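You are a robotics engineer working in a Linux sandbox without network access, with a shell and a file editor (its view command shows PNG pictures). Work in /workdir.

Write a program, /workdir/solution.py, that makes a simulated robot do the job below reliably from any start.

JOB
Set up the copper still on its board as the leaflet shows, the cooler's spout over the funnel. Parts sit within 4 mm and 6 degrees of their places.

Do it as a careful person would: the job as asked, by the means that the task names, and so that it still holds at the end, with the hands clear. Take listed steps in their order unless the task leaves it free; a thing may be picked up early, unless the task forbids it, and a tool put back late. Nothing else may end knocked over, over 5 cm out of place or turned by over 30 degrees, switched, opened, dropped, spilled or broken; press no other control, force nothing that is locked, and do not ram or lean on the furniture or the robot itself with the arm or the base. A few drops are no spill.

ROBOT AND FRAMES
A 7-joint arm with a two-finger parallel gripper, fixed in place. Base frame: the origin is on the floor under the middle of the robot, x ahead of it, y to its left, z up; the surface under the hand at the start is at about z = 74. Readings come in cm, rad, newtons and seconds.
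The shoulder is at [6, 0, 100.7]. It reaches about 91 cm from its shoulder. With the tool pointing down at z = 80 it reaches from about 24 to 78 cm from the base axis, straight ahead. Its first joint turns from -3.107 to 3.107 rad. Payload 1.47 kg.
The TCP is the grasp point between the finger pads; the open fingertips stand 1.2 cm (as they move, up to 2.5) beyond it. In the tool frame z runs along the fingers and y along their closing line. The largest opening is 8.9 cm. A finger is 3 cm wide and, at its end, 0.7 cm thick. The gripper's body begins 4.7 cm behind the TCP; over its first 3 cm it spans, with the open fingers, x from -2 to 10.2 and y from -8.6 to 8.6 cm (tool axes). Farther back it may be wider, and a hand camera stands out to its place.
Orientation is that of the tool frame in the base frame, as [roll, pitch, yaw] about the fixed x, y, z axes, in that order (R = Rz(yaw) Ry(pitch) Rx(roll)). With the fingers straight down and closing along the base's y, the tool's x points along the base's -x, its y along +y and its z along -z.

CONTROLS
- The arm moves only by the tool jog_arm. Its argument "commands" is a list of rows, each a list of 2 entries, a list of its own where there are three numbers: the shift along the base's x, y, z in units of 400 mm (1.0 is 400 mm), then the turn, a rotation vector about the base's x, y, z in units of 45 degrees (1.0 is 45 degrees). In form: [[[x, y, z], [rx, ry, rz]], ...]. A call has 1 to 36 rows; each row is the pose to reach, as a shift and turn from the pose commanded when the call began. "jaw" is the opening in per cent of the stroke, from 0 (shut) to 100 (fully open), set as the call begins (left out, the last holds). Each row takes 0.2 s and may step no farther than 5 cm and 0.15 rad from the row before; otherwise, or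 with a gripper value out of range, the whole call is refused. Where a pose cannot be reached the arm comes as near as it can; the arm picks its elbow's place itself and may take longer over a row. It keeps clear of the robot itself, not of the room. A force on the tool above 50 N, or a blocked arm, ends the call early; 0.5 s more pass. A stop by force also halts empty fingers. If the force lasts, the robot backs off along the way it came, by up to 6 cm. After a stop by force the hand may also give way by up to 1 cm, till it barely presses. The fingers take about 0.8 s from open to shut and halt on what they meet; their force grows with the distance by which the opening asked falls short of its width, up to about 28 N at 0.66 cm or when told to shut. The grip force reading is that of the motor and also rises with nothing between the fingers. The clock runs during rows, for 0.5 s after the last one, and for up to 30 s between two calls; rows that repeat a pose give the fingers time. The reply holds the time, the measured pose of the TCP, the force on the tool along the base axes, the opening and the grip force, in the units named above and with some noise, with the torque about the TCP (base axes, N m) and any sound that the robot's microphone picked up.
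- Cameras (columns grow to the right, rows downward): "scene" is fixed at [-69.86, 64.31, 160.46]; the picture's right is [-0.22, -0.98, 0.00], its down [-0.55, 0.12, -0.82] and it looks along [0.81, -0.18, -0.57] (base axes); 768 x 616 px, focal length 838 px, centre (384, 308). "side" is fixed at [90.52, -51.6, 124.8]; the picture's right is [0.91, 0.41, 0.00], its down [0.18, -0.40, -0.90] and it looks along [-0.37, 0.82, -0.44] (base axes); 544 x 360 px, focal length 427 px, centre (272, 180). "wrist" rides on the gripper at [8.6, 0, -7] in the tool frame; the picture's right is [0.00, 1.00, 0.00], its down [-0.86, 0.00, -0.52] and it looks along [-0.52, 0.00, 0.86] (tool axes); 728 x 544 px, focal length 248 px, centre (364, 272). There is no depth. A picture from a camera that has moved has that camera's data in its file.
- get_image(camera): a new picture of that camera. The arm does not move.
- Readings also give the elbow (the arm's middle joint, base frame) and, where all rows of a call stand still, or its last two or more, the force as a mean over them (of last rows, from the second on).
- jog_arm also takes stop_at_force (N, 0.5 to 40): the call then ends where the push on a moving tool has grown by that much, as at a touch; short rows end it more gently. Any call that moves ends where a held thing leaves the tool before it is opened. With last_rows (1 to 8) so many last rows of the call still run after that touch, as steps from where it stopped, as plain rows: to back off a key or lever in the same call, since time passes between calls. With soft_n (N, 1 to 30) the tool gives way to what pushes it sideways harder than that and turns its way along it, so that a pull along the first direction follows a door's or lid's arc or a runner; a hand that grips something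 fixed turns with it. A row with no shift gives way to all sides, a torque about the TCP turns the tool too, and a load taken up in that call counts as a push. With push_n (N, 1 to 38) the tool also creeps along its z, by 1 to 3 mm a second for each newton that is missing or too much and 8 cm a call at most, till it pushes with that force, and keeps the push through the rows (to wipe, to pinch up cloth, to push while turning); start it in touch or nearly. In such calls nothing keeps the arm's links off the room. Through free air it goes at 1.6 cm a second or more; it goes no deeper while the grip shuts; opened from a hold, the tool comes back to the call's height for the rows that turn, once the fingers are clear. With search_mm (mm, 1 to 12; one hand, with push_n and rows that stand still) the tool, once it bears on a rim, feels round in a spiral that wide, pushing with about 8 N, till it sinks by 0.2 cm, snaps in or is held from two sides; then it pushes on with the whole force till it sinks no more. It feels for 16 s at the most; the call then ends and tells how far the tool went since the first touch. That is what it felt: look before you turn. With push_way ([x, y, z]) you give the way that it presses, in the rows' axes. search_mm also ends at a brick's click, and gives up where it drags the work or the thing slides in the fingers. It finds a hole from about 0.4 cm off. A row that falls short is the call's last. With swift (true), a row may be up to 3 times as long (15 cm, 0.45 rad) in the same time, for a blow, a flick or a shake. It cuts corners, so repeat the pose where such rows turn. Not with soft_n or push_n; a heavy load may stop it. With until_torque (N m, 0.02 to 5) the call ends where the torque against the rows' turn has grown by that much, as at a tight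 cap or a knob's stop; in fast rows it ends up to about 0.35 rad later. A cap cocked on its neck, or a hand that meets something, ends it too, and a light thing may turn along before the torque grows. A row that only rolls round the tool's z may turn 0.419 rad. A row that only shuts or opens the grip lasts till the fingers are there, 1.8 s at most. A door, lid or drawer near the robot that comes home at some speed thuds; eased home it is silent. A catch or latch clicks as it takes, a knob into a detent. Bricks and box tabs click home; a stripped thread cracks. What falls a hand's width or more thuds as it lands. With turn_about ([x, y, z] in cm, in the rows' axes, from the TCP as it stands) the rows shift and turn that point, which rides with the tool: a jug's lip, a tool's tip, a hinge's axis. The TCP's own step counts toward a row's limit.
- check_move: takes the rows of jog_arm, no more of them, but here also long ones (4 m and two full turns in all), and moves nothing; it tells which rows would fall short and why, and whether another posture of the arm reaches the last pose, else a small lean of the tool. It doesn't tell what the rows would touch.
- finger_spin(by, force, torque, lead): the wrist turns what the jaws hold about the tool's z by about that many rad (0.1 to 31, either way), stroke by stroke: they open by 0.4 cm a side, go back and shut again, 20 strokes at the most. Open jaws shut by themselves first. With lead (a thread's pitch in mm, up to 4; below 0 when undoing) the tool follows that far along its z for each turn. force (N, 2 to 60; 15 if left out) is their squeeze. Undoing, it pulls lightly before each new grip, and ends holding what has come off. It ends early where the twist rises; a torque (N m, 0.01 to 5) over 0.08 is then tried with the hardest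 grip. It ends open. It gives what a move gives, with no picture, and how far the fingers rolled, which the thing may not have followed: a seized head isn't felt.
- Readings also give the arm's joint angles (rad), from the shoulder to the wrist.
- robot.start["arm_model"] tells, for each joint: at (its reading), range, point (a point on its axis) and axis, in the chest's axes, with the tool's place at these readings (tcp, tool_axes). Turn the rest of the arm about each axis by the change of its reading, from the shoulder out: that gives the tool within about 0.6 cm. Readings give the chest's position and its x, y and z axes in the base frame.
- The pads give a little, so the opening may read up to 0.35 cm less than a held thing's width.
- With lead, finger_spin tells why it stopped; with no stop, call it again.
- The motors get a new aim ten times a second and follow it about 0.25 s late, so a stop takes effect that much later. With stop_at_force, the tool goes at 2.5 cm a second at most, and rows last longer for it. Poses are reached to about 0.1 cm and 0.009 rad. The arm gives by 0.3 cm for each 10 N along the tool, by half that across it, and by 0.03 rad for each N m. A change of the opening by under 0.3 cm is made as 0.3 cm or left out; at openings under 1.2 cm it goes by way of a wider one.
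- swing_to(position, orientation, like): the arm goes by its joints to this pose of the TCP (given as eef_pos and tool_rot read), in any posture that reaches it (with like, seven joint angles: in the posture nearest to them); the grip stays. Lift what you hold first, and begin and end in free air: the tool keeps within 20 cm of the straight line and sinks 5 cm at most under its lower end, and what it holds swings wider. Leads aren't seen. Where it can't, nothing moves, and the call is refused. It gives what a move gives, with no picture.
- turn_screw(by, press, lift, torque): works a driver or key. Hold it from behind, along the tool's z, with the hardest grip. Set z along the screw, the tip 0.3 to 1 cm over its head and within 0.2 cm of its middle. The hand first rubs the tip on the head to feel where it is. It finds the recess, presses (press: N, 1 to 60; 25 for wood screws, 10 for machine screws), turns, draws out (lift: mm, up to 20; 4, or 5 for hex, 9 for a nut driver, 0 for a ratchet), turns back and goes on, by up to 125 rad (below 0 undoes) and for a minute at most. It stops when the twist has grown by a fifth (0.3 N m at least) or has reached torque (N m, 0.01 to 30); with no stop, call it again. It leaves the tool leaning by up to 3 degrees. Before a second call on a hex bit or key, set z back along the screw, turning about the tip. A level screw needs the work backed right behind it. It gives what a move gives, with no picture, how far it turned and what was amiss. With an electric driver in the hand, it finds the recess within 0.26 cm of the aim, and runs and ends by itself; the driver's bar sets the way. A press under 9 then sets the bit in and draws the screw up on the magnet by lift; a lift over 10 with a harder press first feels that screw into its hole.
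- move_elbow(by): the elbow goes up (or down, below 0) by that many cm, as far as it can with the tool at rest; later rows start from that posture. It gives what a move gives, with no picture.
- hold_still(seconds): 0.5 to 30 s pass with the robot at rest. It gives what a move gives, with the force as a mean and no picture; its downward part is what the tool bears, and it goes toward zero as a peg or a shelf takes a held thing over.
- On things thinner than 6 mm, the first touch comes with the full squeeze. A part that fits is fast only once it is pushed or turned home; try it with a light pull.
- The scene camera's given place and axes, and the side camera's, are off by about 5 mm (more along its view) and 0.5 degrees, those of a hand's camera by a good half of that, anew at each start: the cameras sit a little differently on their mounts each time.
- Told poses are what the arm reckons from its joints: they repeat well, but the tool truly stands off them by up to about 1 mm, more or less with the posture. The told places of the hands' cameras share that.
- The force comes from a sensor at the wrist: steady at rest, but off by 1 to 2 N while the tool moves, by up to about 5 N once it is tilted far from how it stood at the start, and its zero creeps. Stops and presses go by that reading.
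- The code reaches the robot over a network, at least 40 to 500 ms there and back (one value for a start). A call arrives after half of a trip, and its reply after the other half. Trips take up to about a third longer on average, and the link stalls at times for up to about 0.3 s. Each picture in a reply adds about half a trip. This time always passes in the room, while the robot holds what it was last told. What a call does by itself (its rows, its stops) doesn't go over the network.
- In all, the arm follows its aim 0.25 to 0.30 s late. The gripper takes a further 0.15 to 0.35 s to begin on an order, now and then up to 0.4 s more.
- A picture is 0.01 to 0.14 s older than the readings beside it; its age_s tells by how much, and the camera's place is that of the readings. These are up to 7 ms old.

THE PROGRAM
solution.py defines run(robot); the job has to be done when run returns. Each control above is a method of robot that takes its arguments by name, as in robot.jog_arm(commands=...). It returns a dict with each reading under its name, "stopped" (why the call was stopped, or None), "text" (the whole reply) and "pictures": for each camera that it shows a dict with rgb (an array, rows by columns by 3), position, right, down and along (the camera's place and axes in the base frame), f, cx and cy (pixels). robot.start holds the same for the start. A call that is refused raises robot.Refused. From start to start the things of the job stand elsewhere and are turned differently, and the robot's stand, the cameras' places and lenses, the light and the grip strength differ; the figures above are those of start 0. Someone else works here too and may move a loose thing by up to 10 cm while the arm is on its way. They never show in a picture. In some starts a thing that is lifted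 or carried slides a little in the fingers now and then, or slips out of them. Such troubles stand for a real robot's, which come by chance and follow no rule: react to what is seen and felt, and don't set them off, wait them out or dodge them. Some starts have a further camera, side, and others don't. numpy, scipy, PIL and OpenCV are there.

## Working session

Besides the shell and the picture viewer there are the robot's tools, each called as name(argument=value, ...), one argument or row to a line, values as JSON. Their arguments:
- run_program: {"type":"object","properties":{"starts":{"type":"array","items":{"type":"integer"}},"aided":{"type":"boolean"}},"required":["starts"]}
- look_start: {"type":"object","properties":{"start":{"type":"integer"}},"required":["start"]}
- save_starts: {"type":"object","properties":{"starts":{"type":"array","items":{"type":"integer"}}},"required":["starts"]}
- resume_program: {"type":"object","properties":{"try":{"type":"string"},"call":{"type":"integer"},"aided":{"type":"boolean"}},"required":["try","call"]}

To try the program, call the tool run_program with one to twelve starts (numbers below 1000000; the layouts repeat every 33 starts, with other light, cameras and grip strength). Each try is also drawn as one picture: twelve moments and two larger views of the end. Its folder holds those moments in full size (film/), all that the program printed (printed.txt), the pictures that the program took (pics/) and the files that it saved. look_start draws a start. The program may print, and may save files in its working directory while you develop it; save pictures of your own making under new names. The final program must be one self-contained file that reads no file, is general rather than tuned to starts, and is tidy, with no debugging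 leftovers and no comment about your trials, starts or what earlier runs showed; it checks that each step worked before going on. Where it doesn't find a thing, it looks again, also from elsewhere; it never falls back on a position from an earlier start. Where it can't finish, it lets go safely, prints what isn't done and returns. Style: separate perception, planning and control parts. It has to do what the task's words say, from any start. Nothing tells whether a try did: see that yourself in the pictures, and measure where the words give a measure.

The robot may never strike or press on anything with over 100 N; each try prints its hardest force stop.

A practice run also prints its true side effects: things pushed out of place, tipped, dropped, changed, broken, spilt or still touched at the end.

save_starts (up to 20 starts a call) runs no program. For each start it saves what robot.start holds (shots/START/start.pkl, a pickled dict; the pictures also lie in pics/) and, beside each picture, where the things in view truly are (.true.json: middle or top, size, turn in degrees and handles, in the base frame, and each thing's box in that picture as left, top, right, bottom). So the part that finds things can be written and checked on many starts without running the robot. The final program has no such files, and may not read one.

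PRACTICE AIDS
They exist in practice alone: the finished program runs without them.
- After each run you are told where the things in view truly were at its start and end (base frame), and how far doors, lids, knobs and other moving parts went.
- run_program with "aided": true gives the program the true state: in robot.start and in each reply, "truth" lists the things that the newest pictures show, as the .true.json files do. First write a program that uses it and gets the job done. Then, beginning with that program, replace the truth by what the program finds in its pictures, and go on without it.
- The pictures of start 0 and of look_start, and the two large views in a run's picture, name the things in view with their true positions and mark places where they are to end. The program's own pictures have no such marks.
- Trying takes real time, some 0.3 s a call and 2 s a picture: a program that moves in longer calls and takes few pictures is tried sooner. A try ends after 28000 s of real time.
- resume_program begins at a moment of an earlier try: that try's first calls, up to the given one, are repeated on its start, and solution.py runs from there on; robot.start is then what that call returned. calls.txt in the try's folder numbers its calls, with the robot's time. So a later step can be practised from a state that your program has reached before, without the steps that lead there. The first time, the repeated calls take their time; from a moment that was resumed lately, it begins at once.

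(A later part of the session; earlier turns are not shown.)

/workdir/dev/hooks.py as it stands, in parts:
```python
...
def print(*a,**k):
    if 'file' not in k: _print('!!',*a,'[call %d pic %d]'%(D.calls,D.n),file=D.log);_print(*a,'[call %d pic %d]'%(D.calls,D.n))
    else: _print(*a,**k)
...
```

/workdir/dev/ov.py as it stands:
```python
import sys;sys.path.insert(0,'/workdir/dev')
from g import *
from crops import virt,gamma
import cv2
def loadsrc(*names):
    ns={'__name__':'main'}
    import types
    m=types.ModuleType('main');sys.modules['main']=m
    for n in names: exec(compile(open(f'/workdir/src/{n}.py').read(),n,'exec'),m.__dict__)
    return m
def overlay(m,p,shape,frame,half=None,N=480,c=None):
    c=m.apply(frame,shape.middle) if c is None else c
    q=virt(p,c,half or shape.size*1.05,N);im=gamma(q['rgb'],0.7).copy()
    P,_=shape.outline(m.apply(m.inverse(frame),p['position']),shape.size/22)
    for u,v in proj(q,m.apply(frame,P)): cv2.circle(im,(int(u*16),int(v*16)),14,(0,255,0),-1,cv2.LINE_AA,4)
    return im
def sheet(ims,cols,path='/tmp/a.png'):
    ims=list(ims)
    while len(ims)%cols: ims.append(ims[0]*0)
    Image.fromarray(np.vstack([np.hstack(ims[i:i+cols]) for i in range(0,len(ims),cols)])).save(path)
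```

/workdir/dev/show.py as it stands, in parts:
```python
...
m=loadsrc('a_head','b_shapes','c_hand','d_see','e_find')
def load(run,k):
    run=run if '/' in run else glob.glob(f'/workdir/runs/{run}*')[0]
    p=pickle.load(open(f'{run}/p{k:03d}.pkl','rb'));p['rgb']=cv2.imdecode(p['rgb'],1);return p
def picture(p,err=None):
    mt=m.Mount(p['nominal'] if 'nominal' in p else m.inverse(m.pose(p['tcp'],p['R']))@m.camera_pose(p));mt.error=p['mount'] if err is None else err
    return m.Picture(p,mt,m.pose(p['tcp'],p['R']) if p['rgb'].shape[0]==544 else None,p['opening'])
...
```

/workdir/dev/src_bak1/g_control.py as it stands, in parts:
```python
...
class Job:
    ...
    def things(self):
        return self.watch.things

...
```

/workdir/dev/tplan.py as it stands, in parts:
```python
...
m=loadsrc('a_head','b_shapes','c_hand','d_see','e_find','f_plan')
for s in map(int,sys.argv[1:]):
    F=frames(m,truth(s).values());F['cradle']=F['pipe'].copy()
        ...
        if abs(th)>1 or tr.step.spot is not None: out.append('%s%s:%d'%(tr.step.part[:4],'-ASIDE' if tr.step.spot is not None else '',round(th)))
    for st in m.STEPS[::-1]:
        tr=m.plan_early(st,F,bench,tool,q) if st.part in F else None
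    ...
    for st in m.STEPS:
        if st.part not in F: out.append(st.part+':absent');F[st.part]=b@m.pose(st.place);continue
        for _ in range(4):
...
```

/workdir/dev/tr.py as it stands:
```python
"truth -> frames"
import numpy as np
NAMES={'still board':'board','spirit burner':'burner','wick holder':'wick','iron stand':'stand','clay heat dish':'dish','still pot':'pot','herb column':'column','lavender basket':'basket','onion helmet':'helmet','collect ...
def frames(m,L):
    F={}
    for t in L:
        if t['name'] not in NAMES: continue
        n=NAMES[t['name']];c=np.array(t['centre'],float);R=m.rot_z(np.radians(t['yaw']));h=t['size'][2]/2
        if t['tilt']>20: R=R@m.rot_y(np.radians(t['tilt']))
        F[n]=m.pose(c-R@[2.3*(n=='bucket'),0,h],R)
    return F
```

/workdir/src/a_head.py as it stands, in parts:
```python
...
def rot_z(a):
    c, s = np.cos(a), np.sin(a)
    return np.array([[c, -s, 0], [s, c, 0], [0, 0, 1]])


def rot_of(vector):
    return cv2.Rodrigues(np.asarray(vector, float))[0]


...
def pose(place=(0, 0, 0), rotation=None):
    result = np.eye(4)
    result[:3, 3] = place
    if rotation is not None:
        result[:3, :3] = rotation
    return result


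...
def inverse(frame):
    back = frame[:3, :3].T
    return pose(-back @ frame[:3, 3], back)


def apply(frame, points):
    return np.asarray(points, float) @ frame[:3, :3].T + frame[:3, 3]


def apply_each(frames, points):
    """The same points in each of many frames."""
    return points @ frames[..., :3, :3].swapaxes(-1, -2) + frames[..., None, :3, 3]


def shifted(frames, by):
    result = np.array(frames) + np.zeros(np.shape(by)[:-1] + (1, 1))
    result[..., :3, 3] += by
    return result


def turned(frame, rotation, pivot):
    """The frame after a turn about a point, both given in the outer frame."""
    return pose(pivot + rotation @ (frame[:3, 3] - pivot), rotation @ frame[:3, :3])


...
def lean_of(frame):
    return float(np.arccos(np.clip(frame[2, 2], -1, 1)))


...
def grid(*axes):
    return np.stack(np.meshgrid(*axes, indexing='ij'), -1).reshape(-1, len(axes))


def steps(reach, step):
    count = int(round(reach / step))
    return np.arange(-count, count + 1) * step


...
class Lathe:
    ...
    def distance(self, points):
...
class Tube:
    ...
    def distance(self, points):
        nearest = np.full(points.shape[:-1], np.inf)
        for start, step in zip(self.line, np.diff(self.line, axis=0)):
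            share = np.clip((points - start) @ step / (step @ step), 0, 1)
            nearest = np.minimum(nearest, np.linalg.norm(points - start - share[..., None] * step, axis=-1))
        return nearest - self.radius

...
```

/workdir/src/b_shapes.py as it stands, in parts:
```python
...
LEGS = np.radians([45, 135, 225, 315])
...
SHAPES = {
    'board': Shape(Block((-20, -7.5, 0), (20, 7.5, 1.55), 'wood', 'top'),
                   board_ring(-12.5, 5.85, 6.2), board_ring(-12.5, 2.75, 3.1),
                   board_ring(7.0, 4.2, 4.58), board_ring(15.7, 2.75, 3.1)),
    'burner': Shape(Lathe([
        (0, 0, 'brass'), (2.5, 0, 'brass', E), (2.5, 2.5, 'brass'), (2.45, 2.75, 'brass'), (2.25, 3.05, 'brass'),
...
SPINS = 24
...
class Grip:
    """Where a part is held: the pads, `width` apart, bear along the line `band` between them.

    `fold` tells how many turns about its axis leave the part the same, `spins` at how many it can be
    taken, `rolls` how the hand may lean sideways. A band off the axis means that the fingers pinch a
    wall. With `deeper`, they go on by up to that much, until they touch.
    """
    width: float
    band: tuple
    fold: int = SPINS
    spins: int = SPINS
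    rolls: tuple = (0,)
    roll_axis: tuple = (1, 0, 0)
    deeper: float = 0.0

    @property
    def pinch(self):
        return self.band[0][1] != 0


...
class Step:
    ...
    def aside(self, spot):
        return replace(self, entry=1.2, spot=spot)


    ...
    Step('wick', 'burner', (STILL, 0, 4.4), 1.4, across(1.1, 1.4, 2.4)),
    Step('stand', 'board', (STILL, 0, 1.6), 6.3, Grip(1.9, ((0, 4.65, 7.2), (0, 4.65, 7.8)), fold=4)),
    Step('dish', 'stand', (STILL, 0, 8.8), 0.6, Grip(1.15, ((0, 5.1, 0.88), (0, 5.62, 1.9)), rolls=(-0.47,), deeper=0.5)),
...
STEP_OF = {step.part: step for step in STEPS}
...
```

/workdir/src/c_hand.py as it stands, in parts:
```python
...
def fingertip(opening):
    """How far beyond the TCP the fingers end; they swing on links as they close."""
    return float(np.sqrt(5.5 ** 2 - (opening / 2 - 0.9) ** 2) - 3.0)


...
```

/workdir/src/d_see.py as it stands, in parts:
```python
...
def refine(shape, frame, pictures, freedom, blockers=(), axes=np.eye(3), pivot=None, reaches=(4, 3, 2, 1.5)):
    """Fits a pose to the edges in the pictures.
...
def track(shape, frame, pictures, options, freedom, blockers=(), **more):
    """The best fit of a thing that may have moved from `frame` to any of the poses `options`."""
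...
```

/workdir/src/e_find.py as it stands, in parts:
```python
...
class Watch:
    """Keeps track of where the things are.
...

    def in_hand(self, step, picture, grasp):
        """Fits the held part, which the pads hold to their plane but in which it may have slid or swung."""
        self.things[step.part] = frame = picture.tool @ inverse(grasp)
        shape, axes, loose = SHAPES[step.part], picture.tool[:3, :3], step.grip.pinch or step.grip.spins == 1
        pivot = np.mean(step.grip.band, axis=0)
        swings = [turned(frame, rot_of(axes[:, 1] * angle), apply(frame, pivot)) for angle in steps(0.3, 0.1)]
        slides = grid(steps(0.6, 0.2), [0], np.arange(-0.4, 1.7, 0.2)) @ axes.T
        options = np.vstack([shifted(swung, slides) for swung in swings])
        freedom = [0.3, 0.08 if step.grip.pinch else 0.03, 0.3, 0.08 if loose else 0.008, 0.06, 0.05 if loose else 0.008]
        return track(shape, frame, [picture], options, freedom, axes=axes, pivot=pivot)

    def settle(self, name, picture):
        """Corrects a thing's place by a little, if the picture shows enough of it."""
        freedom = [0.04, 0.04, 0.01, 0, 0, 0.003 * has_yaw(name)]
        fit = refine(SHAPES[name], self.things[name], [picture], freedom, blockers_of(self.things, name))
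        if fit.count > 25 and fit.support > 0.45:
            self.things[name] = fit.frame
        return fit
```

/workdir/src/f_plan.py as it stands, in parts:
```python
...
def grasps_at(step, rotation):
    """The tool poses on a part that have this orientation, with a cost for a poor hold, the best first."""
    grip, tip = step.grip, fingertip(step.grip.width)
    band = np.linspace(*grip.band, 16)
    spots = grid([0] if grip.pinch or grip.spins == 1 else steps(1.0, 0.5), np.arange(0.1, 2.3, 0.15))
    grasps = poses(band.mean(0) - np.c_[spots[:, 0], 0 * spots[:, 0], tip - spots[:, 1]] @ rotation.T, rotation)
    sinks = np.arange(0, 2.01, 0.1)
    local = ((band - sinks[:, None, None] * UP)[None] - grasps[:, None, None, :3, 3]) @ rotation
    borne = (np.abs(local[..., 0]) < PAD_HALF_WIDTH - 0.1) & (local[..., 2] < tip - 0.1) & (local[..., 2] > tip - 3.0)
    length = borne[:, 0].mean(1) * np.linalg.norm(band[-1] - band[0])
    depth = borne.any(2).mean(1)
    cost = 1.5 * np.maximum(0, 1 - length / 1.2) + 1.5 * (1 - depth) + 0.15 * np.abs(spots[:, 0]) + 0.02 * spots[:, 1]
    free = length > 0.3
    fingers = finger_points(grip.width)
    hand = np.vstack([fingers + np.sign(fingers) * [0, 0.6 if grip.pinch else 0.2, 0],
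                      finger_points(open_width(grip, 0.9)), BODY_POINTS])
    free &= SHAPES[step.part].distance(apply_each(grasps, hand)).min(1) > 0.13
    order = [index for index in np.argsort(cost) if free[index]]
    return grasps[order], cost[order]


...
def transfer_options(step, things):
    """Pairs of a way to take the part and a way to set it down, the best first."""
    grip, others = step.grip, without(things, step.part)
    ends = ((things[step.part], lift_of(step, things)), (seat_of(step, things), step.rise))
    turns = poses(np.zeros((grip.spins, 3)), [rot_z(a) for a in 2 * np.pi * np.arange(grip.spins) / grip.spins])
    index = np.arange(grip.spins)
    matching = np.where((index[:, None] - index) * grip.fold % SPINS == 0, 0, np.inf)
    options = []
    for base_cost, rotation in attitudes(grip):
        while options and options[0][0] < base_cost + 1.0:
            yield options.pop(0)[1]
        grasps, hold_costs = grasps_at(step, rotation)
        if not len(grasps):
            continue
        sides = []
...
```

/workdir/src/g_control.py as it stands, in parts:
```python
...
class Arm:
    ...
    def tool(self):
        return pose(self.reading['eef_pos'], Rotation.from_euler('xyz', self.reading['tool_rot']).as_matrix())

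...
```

```bash
cd /workdir; sed -n '/== burner/,/pic 22/p' runs/014_start0/log.txt | cut -c1-190 | head -90
```

```text
== burner call 18 143s tilt 0 [ 1.24 36.   77.41  1.38 -0.    0.  ] [ 1.05 62.91 78.96 -0.05  0.   -0.  ] q3 0.8
  call 19 jog_arm {'jaw': 83.3} -> [17.67 33.98 84.41] F [-0.1  0.2  0.3] open 7.4 0.0 
 [pic 8 call 20 177s]
  follow burner sc 0.87 sup 0.73 n 135 moved [ 0.03 -0.03 -0.  ] 0.0deg err [-0.07 -0.02  0.  ] lean 0.0/0
  call 21 jog_arm {'stop_at_force': 4.0} -> [17.85 33.99 77.4 ] F [-0.1  0.2 -0.1] open 7.4 0.0 
  call 22 jog_arm {'jaw': 0.0} -> [17.85 34.   77.41] F [-0.1  0.2  0. ] open 4.96 27.6 
 [pic 9 call 25 205s]
  in_hand burner sc 0.91 sup 0.91 n 162 moved [-0.12 -0.15 -0.08] 1.1deg err [-0.08 -0.17 -0.14] lean 1.0/0
  settle board sc 0.88 sup 0.88 n 384 moved [ 0.   -0.07  0.  ] 0.0deg err [-0.07 -0.11 -0.05] lean 0.0/0 dyaw 0.1
  call 26 jog_arm {'stop_at_force': 3.0} -> [37.43 54.59 79.24] F [-0.6 -0.5 -1. ] open 4.96 27.9 stopped in row 13: the force on the tool changed by as much 
  touch short 0.21 [-0.01  0.05  0.21]
  call 27 jog_arm {'jaw': 83.3} -> [37.45 54.61 79.31] F [-0.1  0.1 -0.1] open 7.4 0.1 
 [pic 10 call 29 222s]
  at_seat burner sc 0.79 sup 0.78 n 130 moved [-0.05  0.01  0.  ] 0.0deg err [-0.11  0.02 -0.05] lean 0.0/0
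  PLACED burner misfit 0.21 [-0.08 -0.    0.  ] TRUE [ 0.04 -0.09  0.  ] 0
== wick call 31 235s tilt 0 [ 0.71 39.39 78.3   1.13  0.    0.  ] [ 1.05 62.86 82.65 -0.05 -0.   -0.  ] q3 0.0
  call 32 jog_arm {'jaw': 51.8} -> [36.01 25.49 85.3 ] F [0.2 0.1 0.1] open 4.6 0.1 
 [pic 11 call 33 247s]
  follow wick sc 0.70 sup 0.62 n 95 moved [-0.01 -0.04 -0.  ] 0.0deg err [-0.11 -0.01  0.05] lean 0.0/0
  call 34 jog_arm {'stop_at_force': 4.0} -> [35.99 25.5  78.34] F [ 0.1 -0.1 -0.3] open 4.6 0.1 
  call 35 jog_arm {'jaw': 0.0} -> [36.   25.51 78.34] F [-0.3 -0.2  0. ] open 2.2 28.1 
 [pic 12 call 38 268s]
  in_hand wick sc 0.67 sup 0.67 n 94 moved [-0.08 -0.09 -0.05] 1.0deg err [-0.05 -0.08 -0.08] lean 0.8/1
  settle burner sc 0.83 sup 0.83 n 128 moved [ 0.03 -0.01  0.  ] 0.0deg err [-0.08  0.01 -0.05] lean 0.0/0
  call 39 jog_arm {'stop_at_force': 3.0} -> [37.4  54.57 82.72] F [0.4 0.4 0.5] open 2.2 28.1 stopped in row 19: the force on the tool changed by as much 
  touch short -0.02 [ 0.04  0.02 -0.02]
  call 40 jog_arm {'jaw': 51.8} -> [37.4  54.57 82.72] F [ 0.1  0.3 -0.1] open 4.64 0.0 
 [pic 13 call 42 282s]
  at_seat wick sc 0.69 sup 0.72 n 85 moved [-0.01  0.01 -0.  ] 0.0deg err [-0.05 -0.06  0.  ] lean 0.0/0
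  PLACED wick misfit 0.10 [-0.06  0.05 -0.  ] TRUE [-0.03 -0.02 -0.05] 0
== stand call 42 285s tilt 30 [ 1.21 78.87 82.22 -0.5  -0.   -0.52] [ 0.97 62.32 83.83  0.02 -0.   -0.52] q3 -0.2
  call 43 jog_arm {'jaw': 48.4} -> [31.4  71.4  88.24] F [ 0.  -0.9 -0.3] open 4.36 0.1 
 [pic 14 call 44 293s]
  follow stand sc 0.96 sup 0.83 n 519 moved [-0.    0.02 -0.09] 0.3deg err [ 0.03 -0.06 -0.15] lean 0.0/0 dyaw 0.2
  call 45 jog_arm {'stop_at_force': 4.0} -> [34.09 73.7  82.12] F [-0.3 -0.8 -0.2] open 4.36 0.0 
  call 46 jog_arm {'jaw': 0.0} -> [34.06 73.72 82.17] F [-0.3 -0.7  0. ] open 1.96 27.7 
 [pic 15 call 49 320s]
  in_hand stand sc 0.32 sup 0.32 n 701 moved [ 1.29  1.   -0.59] 11.5deg err [-0.74  0.01  0.24] lean 11.4/18 dyaw 2.0
  settle board sc 0.65 sup 0.65 n 349 moved [-0.03  0.03 -0.  ] 0.0deg err [-0.11 -0.08 -0.05] lean 0.0/0 dyaw 0.1
 [pic 16 call 51 336s]
  in_hand stand sc 0.22 sup 0.22 n 696 moved [-0.   -0.3   0.63] 5.2deg err [-2.3   0.09  2.16] lean 5.5/29 dyaw 9.0
  settle board sc 0.72 sup 0.72 n 433 moved [ 0.06 -0.03 -0.  ] 0.0deg err [-0.05 -0.12 -0.05] lean 0.0/0 dyaw 0.0
  call 52 jog_arm {'stop_at_force': 3.0} -> [41.26 51.66 92.44] F [-0.6 -0.5 -4.3] open 1.76 28.0 stopped in row 3: the force on the tool changed by as much a
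  touch short 8.18 [-0.05 -0.01  8.18]
!! jam stand 8.18 [call 52 pic 17]
 [pic 17 call 54 352s]
  in_hand stand sc 0.20 sup 0.20 n 679 moved [-0.19 -0.29 -0.09] 5.8deg err [-2.43  0.15  1.36] lean 5.3/29 dyaw 10.0
  settle board sc 0.69 sup 0.69 n 428 moved [-0.01  0.01 -0.  ] 0.0deg err [-0.05 -0.1  -0.06] lean 0.0/0 dyaw 0.0
  call 55 jog_arm {'stop_at_force': 3.0} -> [41.32 51.71 92.53] F [-1.4 -0.1 -3.1] open 1.76 27.7 stopped in row 3: the force on the tool changed by as much a
  touch short 8.27 [0.01 0.03 8.27]
!! jam stand 8.27 [call 55 pic 18]
  call 57 jog_arm {'stop_at_force': 3.0} -> [41.25 51.73 92.93] F [-0.9  0.3 -3.3] open 1.76 27.9 stopped in row 3: the force on the tool changed by as much a
  touch short 8.67 [-0.25 -0.06  8.67]
!! jam stand 8.67 [call 57 pic 18]
  call 59 jog_arm {'stop_at_force': 3.0} -> [41.25 51.75 93.27] F [-0.5  0.  -3.3] open 1.72 28.0 stopped in row 3: the force on the tool changed by as much a
  touch short 9.01 [-0.06 -0.15  9.01]
!! jam stand 9.01 [call 59 pic 18]
  call 61 jog_arm {'stop_at_force': 3.0} -> [41.33 51.66 93.59] F [-0.6 -0.4 -2.2] open 1.64 28.1 stopped in row 3: the force on the tool changed by as much a
  call 62 jog_arm {'stop_at_force': 3.0} -> [41.32 51.75 93.56] F [-0.7 -0.2 -2.4] open 1.64 28.0 stopped in row 3: the force on the tool changed by as much a
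  touch short 9.30 [ 0.2  -0.04  9.3 ]
!! jam stand 9.30 [call 62 pic 18]
  call 64 jog_arm {'stop_at_force': 3.0} -> [41.1  51.56 89.7 ] F [ 0.4 -0.3 -3.2] open 0.6 27.6 stopped in row 15: the force on the tool changed by as much 
!! Setback: the stand has slipped out. [call 64 pic 18]
 [pic 18 call 67 407s]
 [pic 19 call 69 418s]
 [pic 20 call 71 434s]
  check burner sc 0.46 sup 0.36 n 97 moved [ 0.04 -0.05 -0.  ] 0.0deg err [-0.34 -0.53 -0.45] lean 0.0/90
  check wick sc 0.36 sup 0.23 n 112 moved [ 0.04 -0.09 -0.  ] 0.0deg err [-8.3   6.16  3.4 ] lean 0.0/90
  at_seat stand sc 0.04 sup 0.29 n 1084 moved [ 0.25 -0.11  0.  ] 11.5deg err [ -3.98   4.77 -12.36] lean 0.0/89 dyaw -31.5
  _sight stand sc 0.00 sup 0.00 n 0  
 [pic 21 call 73 679s]
 [pic 22 call 75 687s]
```

View /workdir/runs/014_start0/film.png

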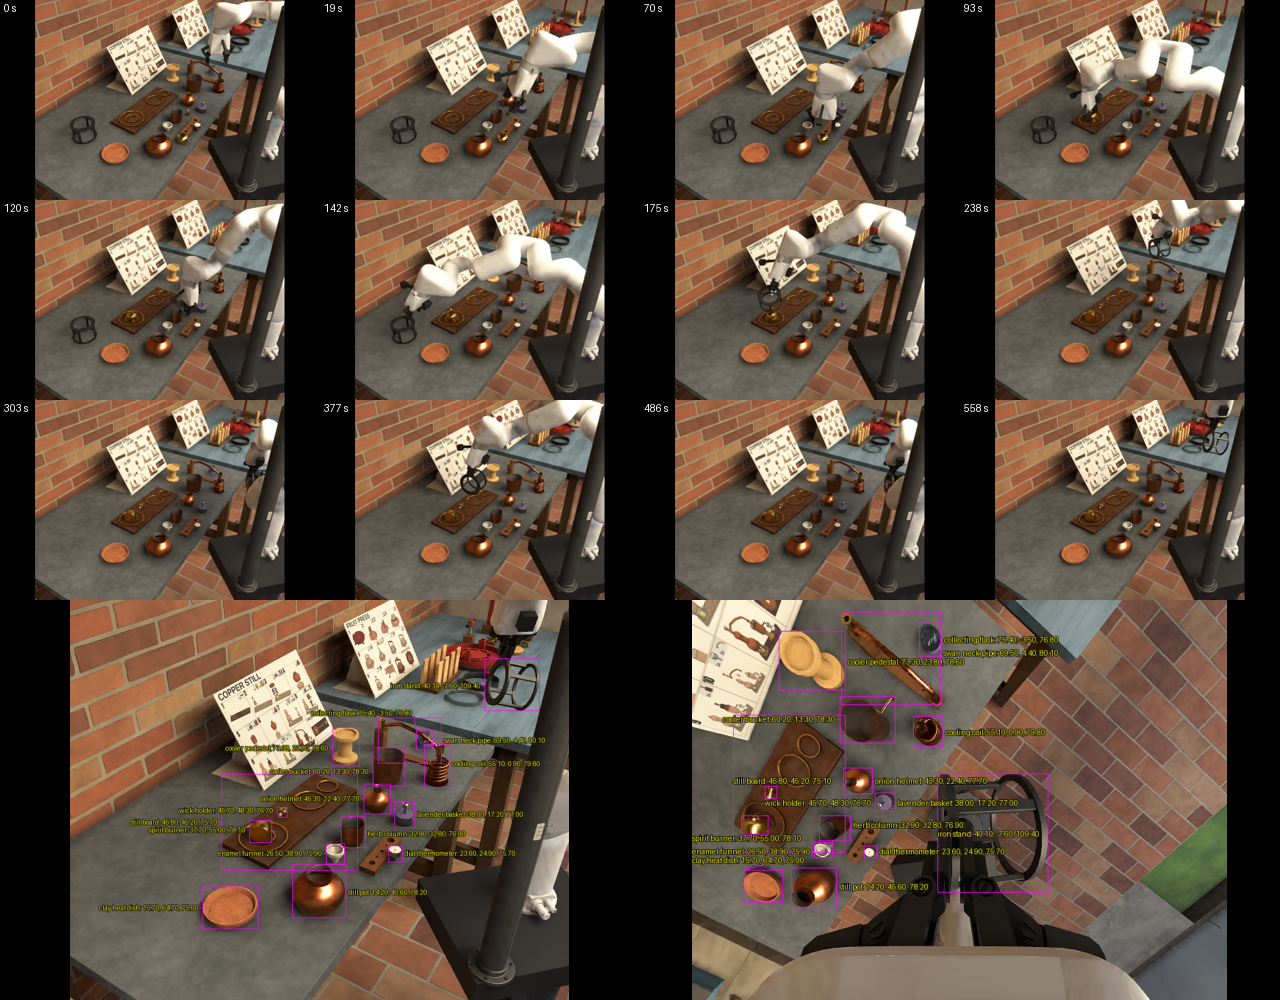

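```bash
cd /workdir; grep -n "PLACED\|^==" runs/014_start3/log.txt | cut -c1-150; sed -n '/== flask/,/call 160/p' runs/014_start3/log.txt | cut -c1-170 | head -40; sed -n '/== bucket/,$p' runs/014_start3/log.txt | cut -c1-170 | grep -v "pic \|call" | head -40
```

```text
49:== burner call 18 153s tilt 0 [ 0.57 50.2  77.41 -0.05  0.   -0.  ] [ 0.6  63.47 78.97 -0.02 -0.   -0.  ] q3 0.8
63:  PLACED burner misfit 0.40 [ 0.02  0.16 -0.  ] TRUE [0.04 0.09 0.  ] 0
64:== wick call 29 232s tilt 0 [-0.13 60.91 78.29  0.13  0.   -0.  ] [ 0.6  63.61 82.65 -0.02 -0.   -0.  ] q3 0.6
78:  PLACED wick misfit 0.20 [ 0.09  0.15 -0.  ] TRUE [ 0.04  0.09 -0.05] 0
79:== stand call 40 282s tilt 0 [ 0.98 66.18 82.1  -0.17  0.    0.  ] [ 0.68 62.51 83.65  0.17 -0.   -0.  ] q3 0.6
93:  PLACED stand misfit 0.21 [-0.02  0.07 -0.05] TRUE [ 0.04  0.09 -0.  ] 0
94:== dish call 51 352s tilt 27 [ 1.09 56.6  77.54  1.01  0.47  0.  ] [ 0.51 60.47 86.27 -0.45  0.47 -0.  ] q3 0.7
111:  PLACED dish misfit 0.29 [ 0.02  0.04 -0.02] TRUE [ 0.04  0.09 -0.  ] 0
112:== pot call 65 417s tilt 0 [ 0.82 42.16 83.31 -0.03  0.   -0.  ] [ 0.6  63.49 93.06 -0.02 -0.   -0.  ] q3 0.8
126:  PLACED pot misfit 0.12 [ 0.04  0.01 -0.01] TRUE [ 0.11  0.01 -0.  ] 0
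127:== column call 76 458s tilt 0 [ 0.37 51.12 79.52 -0.1   0.   -0.  ] [ 0.6  63.52 96.48 -0.02 -0.   -0.  ] q3 0.8
141:  PLACED column misfit 0.10 [ 0.01  0.04 -0.01] TRUE [ 0.03 -0.05  0.  ] 0
142:== basket call 87 500s tilt 0 [ 0.22 54.5  80.99  0.04  0.   -0.  ] [ 0.6  63.54 99.55 -0.02 -0.   -0.  ] q3 0.8
156:  PLACED basket misfit 0.21 [-0.03 -0.06  0.  ] TRUE [ 0.03 -0.05 -0.  ] 0
157:== helmet call 98 547s tilt 10 [ 0.1  59.83 82.56 -0.1   0.   -0.17] [  0.6   63.17 104.12  -0.02  -0.    -0.17] q3 0.8
171:  PLACED helmet misfit 0.14 [ 0.05  0.09 -0.  ] TRUE [ 0.04  0.09 -0.  ] 0
172:== flask call 109 602s tilt 10 [ 0.04 49.86 80.86 -0.04 -0.   -0.17] [ 0.23 75.04 82.42  0.09 -0.   -0.17] q3 0.9
518:  PLACED flask misfit 0.82 [ -2.32 -19.91  -1.5 ] TRUE [ -2.29 -19.68  -1.6 ] 0
522:== flask call 372 1399s tilt 10 [ 0.07 58.13 80.86 -0.07  0.   -0.17] [ 0.23 74.99 82.37  0.09 -0.   -0.17] q3 0.0
536:  PLACED flask misfit 0.11 [0.01 0.04 0.  ] TRUE [0.03 0.17 0.  ] 0
537:== funnel call 383 1446s tilt 10 [ 0.25 39.27 77.81  0.54  0.   -0.17] [ 0.23 74.29 83.41  0.09 -0.   -0.17] q3 0.3
552:  PLACED funnel misfit 0.16 [0.09 0.05 0.01] TRUE [ 0.03  0.17 -0.  ] 0
553:== pedestal call 394 1493s tilt 45 [ 0.12 87.25 82.91 -0.12  0.   -0.79] [ 0.33 70.43 84.42 -0.01 -0.   -0.79] q3 0.1
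567:  PLACED pedestal misfit 0.12 [-0.01 -0.05  0.  ] TRUE [-0.06  0.06  0.  ] 0
568:== bucket call 405 1533s tilt 5 [ 0.02 69.62 82.89  1.37 -0.08 -0.  ] [ 0.38 67.66 93.01  0.72 -0.08  0.  ] q3 -0.0
572:== bucket call 407 1541s tilt 11 [-0.01 69.75 82.81  1.8  -0.08 -0.17] [ 0.39 71.74 92.99 -0.33 -0.08 -0.17] q3 0.5
576:== bucket call 409 1549s tilt 20 [ 0.   69.62 82.67  1.63 -0.08 -0.35] [ 0.38 73.54 92.91 -0.83 -0.08 -0.35] q3 0.7
580:== bucket call 411 1556s tilt 5 [ 0.05 70.49 82.76  0.91 -0.08 -0.  ] [ 0.37 66.9  93.01  1.   -0.08  0.  ] q3 0.7
584:== bucket call 413 1565s tilt 5 [ 0.02 69.7  82.79  1.36 -0.08 -0.  ] [ 0.38 67.66 93.01  0.72 -0.08  0.  ] q3 0.4
588:== bucket call 415 1573s tilt 5 [-0.04 71.33 82.8   2.5  -0.08 -0.  ] [ 0.39 68.62 93.01  0.45 -0.08  0.  ] q3 0.5
592:== bucket call 417 1581s tilt 5 [-0.03 70.95 82.79  2.38 -0.08 -0.  ] [ 0.39 68.62 93.01  0.45 -0.08  0.  ] q3 0.7
610:  PLACED bucket misfit 14.25 [ 0.06 -0.08  0.01] TRUE [0.03 0.02 0.  ] 0
612:== bucket call 434 1642s tilt 5 [ 0.38 67.91 93.02  0.65 -0.08  0.  ] [ 0.32 66.39 93.01  1.84 -0.08  0.  ] q3 0.4
== flask call 109 602s tilt 10 [ 0.04 49.86 80.86 -0.04 -0.   -0.17] [ 0.23 75.04 82.42  0.09 -0.   -0.17] q3 0.9
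  call 110 jog_arm {'jaw': 54.1} -> [54.57  1.91 87.7 ] F [-0.4  0.   0.4] open 4.72 0.1 
 [pic 33 call 111 607s]
  follow flask sc 0.97 sup 0.77 n 160 moved [ 0.09 -0.    0.  ] 0.0deg err [0.05 0.01 0.  ] lean 0.0/0
  call 112 jog_arm {'stop_at_force': 4.0} -> [55.92  1.97 80.91] F [-0.1 -0.2  0.5] open 4.72 0.1 
  call 113 jog_arm {'jaw': 0.0} -> [55.92  1.95 80.93] F [-0.1 -0.1  0.8] open 2.44 27.3 
 [pic 34 call 116 622s]
  in_hand flask sc 0.67 sup 0.67 n 138 moved [-0.7  -0.17 -0.  ] 14.3deg err [-0.06  0.11 -0.22] lean 14.4/0
  settle board sc 0.71 sup 0.71 n 328 moved [-0.01  0.02 -0.01] 0.0deg err [ 0.03  0.1  -0.06] lean 0.0/0 dyaw 0.3
 [pic 35 call 118 629s]
  in_hand flask sc 0.75 sup 0.75 n 128 moved [-0.03  0.03  0.81] 2.0deg err [0.06 0.1  0.67] lean 1.9/14
  settle board sc 0.73 sup 0.73 n 257 moved [-0.01  0.04 -0.01] 0.0deg err [ 0.03  0.13 -0.06] lean 0.0/0 dyaw 0.3
 [pic 36 call 120 634s]
  in_hand flask sc 0.73 sup 0.73 n 124 moved [-0.03  0.02  0.15] 0.8deg err [0.08 0.21 0.9 ] lean 1.1/16
  settle board sc 0.79 sup 0.79 n 238 moved [-0.02  0.04 -0.01] 0.0deg err [ 0.    0.17 -0.07] lean 0.0/0 dyaw 0.2
  call 121 jog_arm {'stop_at_force': 3.0} -> [77.88 16.86 82.71] F [0.  0.3 0.8] open 2.44 27.7 stopped in row 7: the force on the tool changed by as much a
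  call 122 jog_arm {'stop_at_force': 3.0} -> [77.87 16.84 82.69] F [0.1 0.3 1. ] open 2.44 27.8 stopped in row 4: the force on the tool changed by as much a
  touch short 1.40 [0.04 0.01 1.4 ]
!! jam flask 1.40 [call 122 pic 37]
 [pic 37 call 124 647s]
  in_hand flask sc 0.73 sup 0.73 n 106 moved [-0.14 -0.05 -0.27] 1.5deg err [0.1  0.21 0.6 ] lean 1.3/14
  settle board sc 0.83 sup 0.83 n 230 moved [ 0.01 -0.01 -0.01] 0.0deg err [ 0.02  0.16 -0.08] lean 0.0/0 dyaw 0.2
  call 125 jog_arm {'stop_at_force': 3.0} -> [77.84 16.8  82.67] F [0.1 0.3 0.7] open 2.44 28.2 stopped in row 7: the force on the tool changed by as much a
  call 126 jog_arm {'stop_at_force': 3.0} -> [77.86 16.81 82.67] F [0.  0.1 1. ] open 2.44 27.7 stopped in row 4: the force on the tool changed by as much a
  touch short 1.16 [0.02 0.   1.16]
!! jam flask 1.16 [call 126 pic 38]
  call 128 jog_arm {'stop_at_force': 3.0} -> [78.05 16.93 82.67] F [0.4 0.1 0.8] open 2.44 27.4 stopped in row 4: the force on the tool changed by as much a
  call 129 jog_arm {'stop_at_force': 3.0} -> [78.02 16.97 82.67] F [ 0.2 -0.2  1.1] open 2.44 27.8 stopped in row 4: the force on the tool changed by as much a
  touch short 1.16 [-0.01  0.05  1.16]
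!! jam flask 1.16 [call 129 pic 38]
  call 131 jog_arm {'stop_at_force': 3.0} -> [77.86 17.1  82.65] F [0.2 0.2 0.9] open 2.44 28.2 stopped in row 4: the force on the tool changed by as much a
  call 132 jog_arm {'stop_at_force': 3.0} -> [77.87 17.06 82.63] F [0.2 0.2 1. ] open 2.44 27.3 stopped in row 4: the force on the tool changed by as much a
  touch short 1.12 [0.03 0.03 1.12]
!! jam flask 1.12 [call 132 pic 38]
  call 134 jog_arm {'stop_at_force': 3.0} -> [77.64 17.02 82.66] F [0.2 0.  0.7] open 2.44 28.3 stopped in row 4: the force on the tool changed by as much a
  call 135 jog_arm {'stop_at_force': 3.0} -> [77.65 17.02 82.65] F [0.  0.  1.1] open 2.44 27.7 stopped in row 4: the force on the tool changed by as much a
  touch short 1.14 [0.   0.1  1.14]
!! jam flask 1.14 [call 135 pic 38]
  call 137 jog_arm {'stop_at_force': 3.0} -> [77.63 16.76 82.63] F [0.2 0.4 0.7] open 2.44 28.0 stopped in row 5: the force on the tool changed by as much a
  call 138 jog_arm {'stop_at_force': 3.0} -> [77.6  16.81 82.64] F [ 0.2 -0.1  1.1] open 2.44 28.2 stopped in row 4: the force on the tool changed by as much a
  follow bucket sc 0.99 sup 0.83 n 326 moved [ 0.06  0.03 -0.05] 82.5deg err [-0.84  3.04 -0.08] lean 0.0/0 dyaw 83.2
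  follow bucket sc 1.04 sup 0.82 n 307 moved [-0.    0.03 -0.07] 20.4deg err [-1.59  3.38 -0.15] lean 0.0/0 dyaw 103.5
  follow bucket sc 1.18 sup 0.94 n 250 moved [ 0.02 -0.03 -0.01] 142.6deg err [-1.1  -0.99 -0.15] lean 0.0/0 dyaw -39.1
  follow bucket sc 1.08 sup 0.94 n 291 moved [-0.01 -0.04  0.03] 39.1deg err [-0.01  0.05 -0.12] lean 0.0/0 dyaw 0.0
  follow bucket sc 1.01 sup 0.83 n 325 moved [0.02 0.01 0.  ] 77.3deg err [-0.61  2.87 -0.12] lean 0.0/0 dyaw 77.3
  follow bucket sc 1.18 sup 0.96 n 270 moved [ 0.01  0.04 -0.01] 6.5deg err [-0.41  2.74 -0.13] lean 0.0/0 dyaw 70.8
  follow bucket sc 1.18 sup 0.94 n 269 moved [-0.01 -0.03 -0.02] 6.3deg err [-0.25  2.52 -0.15] lean 0.0/0 dyaw 64.5
  in_hand bucket sc 0.90 sup 0.90 n 238 moved [-0.12  0.13 -0.05] 1.1deg err [ 2.31  0.75 -0.08] lean 0.8/1 dyaw 63.8
  settle pedestal sc 0.72 sup 0.72 n 166 moved [ 0.02 -0.06  0.  ] 0.0deg err [ 0.02  0.02 -0.1 ] lean 0.0/0
  touch short 0.04 [0.05 0.02 0.04]
  at_seat bucket sc 0.96 sup 0.84 n 326 moved [-0.04 -0.04 -0.01] 58.8deg err [ 2.82  2.98 -0.12] lean 0.0/0 dyaw 123.1
  at_seat bucket sc 1.06 sup 0.85 n 849 moved [-0.03 -0.03  0.01] 64.1deg err [ 0.   0.1 -0.1] lean 0.0/0 dyaw 0.2
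  PLACED bucket misfit 14.25 [ 0.06 -0.08  0.01] TRUE [0.03 0.02 0.  ] 0
  follow bucket sc 0.96 sup 0.81 n 329 moved [-0.02 -0.04 -0.01] 120.1deg err [-0.99  3.92 -0.1 ] lean 0.0/0 dyaw -120.0
```

```bash
cd /workdir; python3 - <<'E'
s=open('src/b_shapes.py').read()
s=s.replace('''    `fold` tells how many turns about its axis leave the part the same, `spins` at how many it can be
    taken, `rolls` how the hand may lean sideways.''','''    `fold` tells how many turns about its axis leave the part the same, `spins` at how many it can be
    taken, from `phase` on, and `rolls` how the hand may lean sideways.''')
s=s.replace("    spins: int = SPINS\n","    spins: int = SPINS\n    phase: float = 0.0\n")
s=s.replace("Grip(1.9, ((0, 4.65, 7.2), (0, 4.65, 7.8)), fold=4))","Grip(1.9, ((0, 4.65, 7.2), (0, 4.65, 7.8)), fold=4, spins=4, phase=LEGS[0], rolls=(-0.045,)))")
s=s.replace("return replace(self, entry=1.2, spot=spot)","return replace(self, entry=1.5, spot=spot)")
open('src/b_shapes.py','w').write(s)

s=open('src/f_plan.py').read()
s=s.replace('''    free &= SHAPES[step.part].distance(apply_each(grasps, hand))''','''    grasps = pose(rotation=rot_z(grip.phase)) @ grasps
    free &= SHAPES[step.part].distance(apply_each(grasps, hand))''')
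s=s.replace("* grip.fold % SPINS == 0","* grip.fold % grip.spins == 0")
open('src/f_plan.py','w').write(s)
E
grep -n "band" src/*.py; cd dev; sed -i 's/for st in m.STEPS\[::-1\]:/for st in m.STEPS[::-1] if not ONLY else []:/; s/^for s in map(int,sys.argv\[1:\]):/import os;ONLY=os.environ.get("ONLY")\nfor s in map(int,sys.argv[1:]):/; s/        if st.part not in F: out/        if ONLY and st.part not in ONLY: F[st.part]=b@m.pose(st.place);continue\n        if st.part not in F: out/' tplan.py;  ONLY=stand OMP_NUM_THREADS=1 python3 tplan.py $(seq 0 32) | tr '\n' ';'
```

```text
src/b_shapes.py:112:    """Where a part is held: the pads, `width` apart, bear along the line `band` between them.
src/b_shapes.py:115:    taken, from `phase` on, and `rolls` how the hand may lean sideways. A band off the axis means that the fingers pinch a
src/b_shapes.py:119:    band: tuple
src/b_shapes.py:129:        return self.band[0][1] != 0
src/e_find.py:285:        pivot = np.mean(step.grip.band, axis=0)
src/f_plan.py:180:    band = np.linspace(*grip.band, 16)
src/f_plan.py:182:    grasps = poses(band.mean(0) - np.c_[spots[:, 0], 0 * spots[:, 0], tip - spots[:, 1]] @ rotation.T, rotation)
src/f_plan.py:184:    local = ((band - sinks[:, None, None] * UP)[None] - grasps[:, None, None, :3, 3]) @ rotation
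src/f_plan.py:186:    length = borne[:, 0].mean(1) * np.linalg.norm(band[-1] - band[0])
0 1 (0) stan:30;1 0 (0) stan:3;2 0 (0) stan:10;3 0 (0) stan:3;4 0 (0) stan:10;5 0 (0) stan:3;6 0 (0) stan:3;7 0 (0) stan:3;8 0 (0) stan:3;9 0 (0) stan:3;10 0 (0) stan:3;11 0 (0) stan:10;12 0 (0) stan:20;13 0 (0) stan:3;14 0 (0) stan:3;15 0 (0) stan:3;16 0 (0) stan:3;17 0 (0) stan:3;18 0 (0) stan:3;19 0 (0) stan:3;20 0 (0) stan:3;21 0 (0) stan:3;22 1 (0) stan:20;23 0 (0) stan:3;24 0 (0) stan:3;25 0 (0) stan:3;26 0 (0) stan:3;27 0 (0) stan:3;28 0 (0) stan:3;29 0 (0) stan:3;30 0 (0) stan:3;31 0 (0) stan:3;32 0 (0) stan:3;
```

```bash
cd /workdir; python3 - <<'E'
s=open('src/e_find.py').read()
old=s[s.index("    def in_hand(self"):s.index("    def settle(self")]
new='''    def in_hand(self, step, picture, grasp):
        """Fits the held part, and tells whether it has shifted in the fingers.

        One picture hardly tells a slide from a swing, so each counts only where it fits clearly better.
        """
        self.things[step.part] = frame = picture.tool @ inverse(grasp)
        shape, axes, loose = SHAPES[step.part], picture.tool[:3, :3], step.grip.pinch or step.grip.spins == 1
        hold = {'axes': axes, 'pivot': apply(grasp, [0, 0, fingertip(step.grip.width) - 1.2])}
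        firm = np.array([0.2, 0.08 if step.grip.pinch else 0.03, 0.05, 0.05 if loose else 0.008, 0.008, 0.04 if loose else 0.008])
        best = first = refine(shape, frame, [picture], firm, **hold)
        slides = grid(steps(0.8, 0.2), [0], np.arange(-0.6, 2.1, 0.2)) @ axes.T
        for turns, extra in (([(0, 0, 0)], [0.1, 0, 0.3, 0, 0, 0]),
                             (grid(steps(0.36 * loose, 0.12), steps(0.36, 0.12), [0]), [0.1, 0, 0.3, 0.03 * loose, 0.06, 0])):
            swung = [turned(frame, rot_of(axes @ turn), apply(frame, hold['pivot'])) for turn in turns]
            fit = track(shape, frame, [picture], np.vstack([shifted(each, slides) for each in swung]), firm + extra, **hold)
            best = fit if fit.support > best.support + 0.11 else best
        return best, best is not first

'''
s=s.replace(old,new)
open('src/e_find.py','w').write(s)
E
cd dev; cat > tinhand.py <<'E'
"in-hand fits against the truth: tinhand.py RUN..."
from show import *
np.set_printoptions(suppress=True,linewidth=200,precision=2)
_t=m.track;L=[]
def t(*a,**k):
    r=_t(*a,**k);L.append(r);return r
m.track=t
for run in sys.argv[1:]:
  for run in sorted(glob.glob('/workdir/runs/'+run+'*')):
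    last=None
    for k in range(len(glob.glob(run+'/p0*.pkl')+glob.glob(run+'/p1*.pkl'))):
        p=pickle.load(open(f'{run}/p{k:03d}.pkl','rb'));tf=p.get('transfer')
        if tf is None or last==tf[0]: last=tf and tf[0];continue
        last=n=tf[0];p=load(run,k);P=picture(p);w=m.Watch.__new__(m.Watch);w.things=dict(p['things']);L.clear()
        r,sh=w.in_hand(m.STEP_OF[n],P,tf[1]);T={tr.NAMES.get(t['name']):t for t in p['truth']}.get(n)
        def e(f): return '%s l%.1f'%(m.apply(f,[2.3*(n=='bucket'),0,T['size'][2]/2])-T['centre'],np.degrees(m.lean_of(f))) if T else ''
        print(run[-11:],k,n,'SHIFT' if sh else '','%.2f'%r.support,['%.2f'%x.support for x in L],'prior',e(w.things[n]),'fit',e(r.frame),T and T['tilt'])
E
OMP_NUM_THREADS=1 python3 tinhand.py 014; python3 show.py 014_start3 '34:flask!' '33:flask!' '40:flask!' '82:bucket!'
```

```text
/014_start0 9 burner  0.91 ['0.91', '0.91'] prior [ 0.02 -0.05 -0.06] l0.1 fit [-0.06 -0.14 -0.12] l0.4 0
/014_start0 12 wick  0.62 ['0.64', '0.65'] prior [ 0.01 -0.01 -0.03] l0.4 fit [-0.02 -0.03 -0.04] l0.4 1
/014_start0 15 stand SHIFT 0.87 ['0.21', '0.87'] prior [-1.39 -0.58  0.9 ] l0.1 fit [-0.11  0.02 -0.09] l17.8 18
/014_start3 9 burner  0.86 ['0.88', '0.88'] prior [0.   0.11 0.  ] l0.5 fit [-0.06  0.01 -0.09] l0.5 0
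/014_start3 12 wick  0.59 ['0.64', '0.63'] prior [-0.04  0.08  0.01] l0.2 fit [ 0.01  0.08 -0.01] l0.2 0
/014_start3 15 stand  0.80 ['0.80', '0.80'] prior [-0.02  0.07  0.01] l0.2 fit [-0.03  0.03 -0.09] l0.5 1
/014_start3 18 dish SHIFT 0.87 ['0.87', '0.86'] prior [-0.04 -0.01  0.43] l0.2 fit [ 0.    0.07 -0.03] l4.5 4
/014_start3 22 pot  0.91 ['0.92', '0.92'] prior [ 0.   -0.01 -0.08] l0.2 fit [-0.01  0.01 -0.15] l0.2 1
/014_start3 25 column  0.98 ['0.97', '0.97'] prior [ 0.02 -0.01 -0.06] l0.2 fit [ 0.01  0.03 -0.08] l0.3 0
/014_start3 28 basket  0.90 ['0.88', '0.93'] prior [0.07 0.07 0.02] l0.1 fit [0.03 0.1  0.04] l0.5 0
/014_start3 31 helmet  0.89 ['0.92', '0.89'] prior [-0.01  0.09 -0.07] l0.3 fit [ 0.02  0.09 -0.13] l0.5 0
/014_start3 34 flask SHIFT 0.73 ['0.64', '0.73'] prior [-0.01  0.08 -0.13] l0.1 fit [-0.01  0.13 -0.08] l15.2 0
/014_start3 62 flask  0.67 ['0.69', '0.64'] prior [-0.03  0.05 -0.07] l0.1 fit [ 0.04  0.06 -0.04] l0.4 0
/014_start3 65 funnel  0.97 ['0.97', '0.97'] prior [-0.07  0.09 -0.02] l0.2 fit [ 0.07  0.15 -0.03] l0.3 1
/014_start3 68 pedestal  0.81 ['0.82', '0.79'] prior [-0.02  0.17  0.02] l0.3 fit [ 0.03  0.13 -0.12] l0.4 0
/014_start3 77 bucket  0.90 ['0.90', '0.89'] prior [ 2.4  0.7 -0. ] l0.3 fit [ 2.33  0.77 -0.09] l0.8 1
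```

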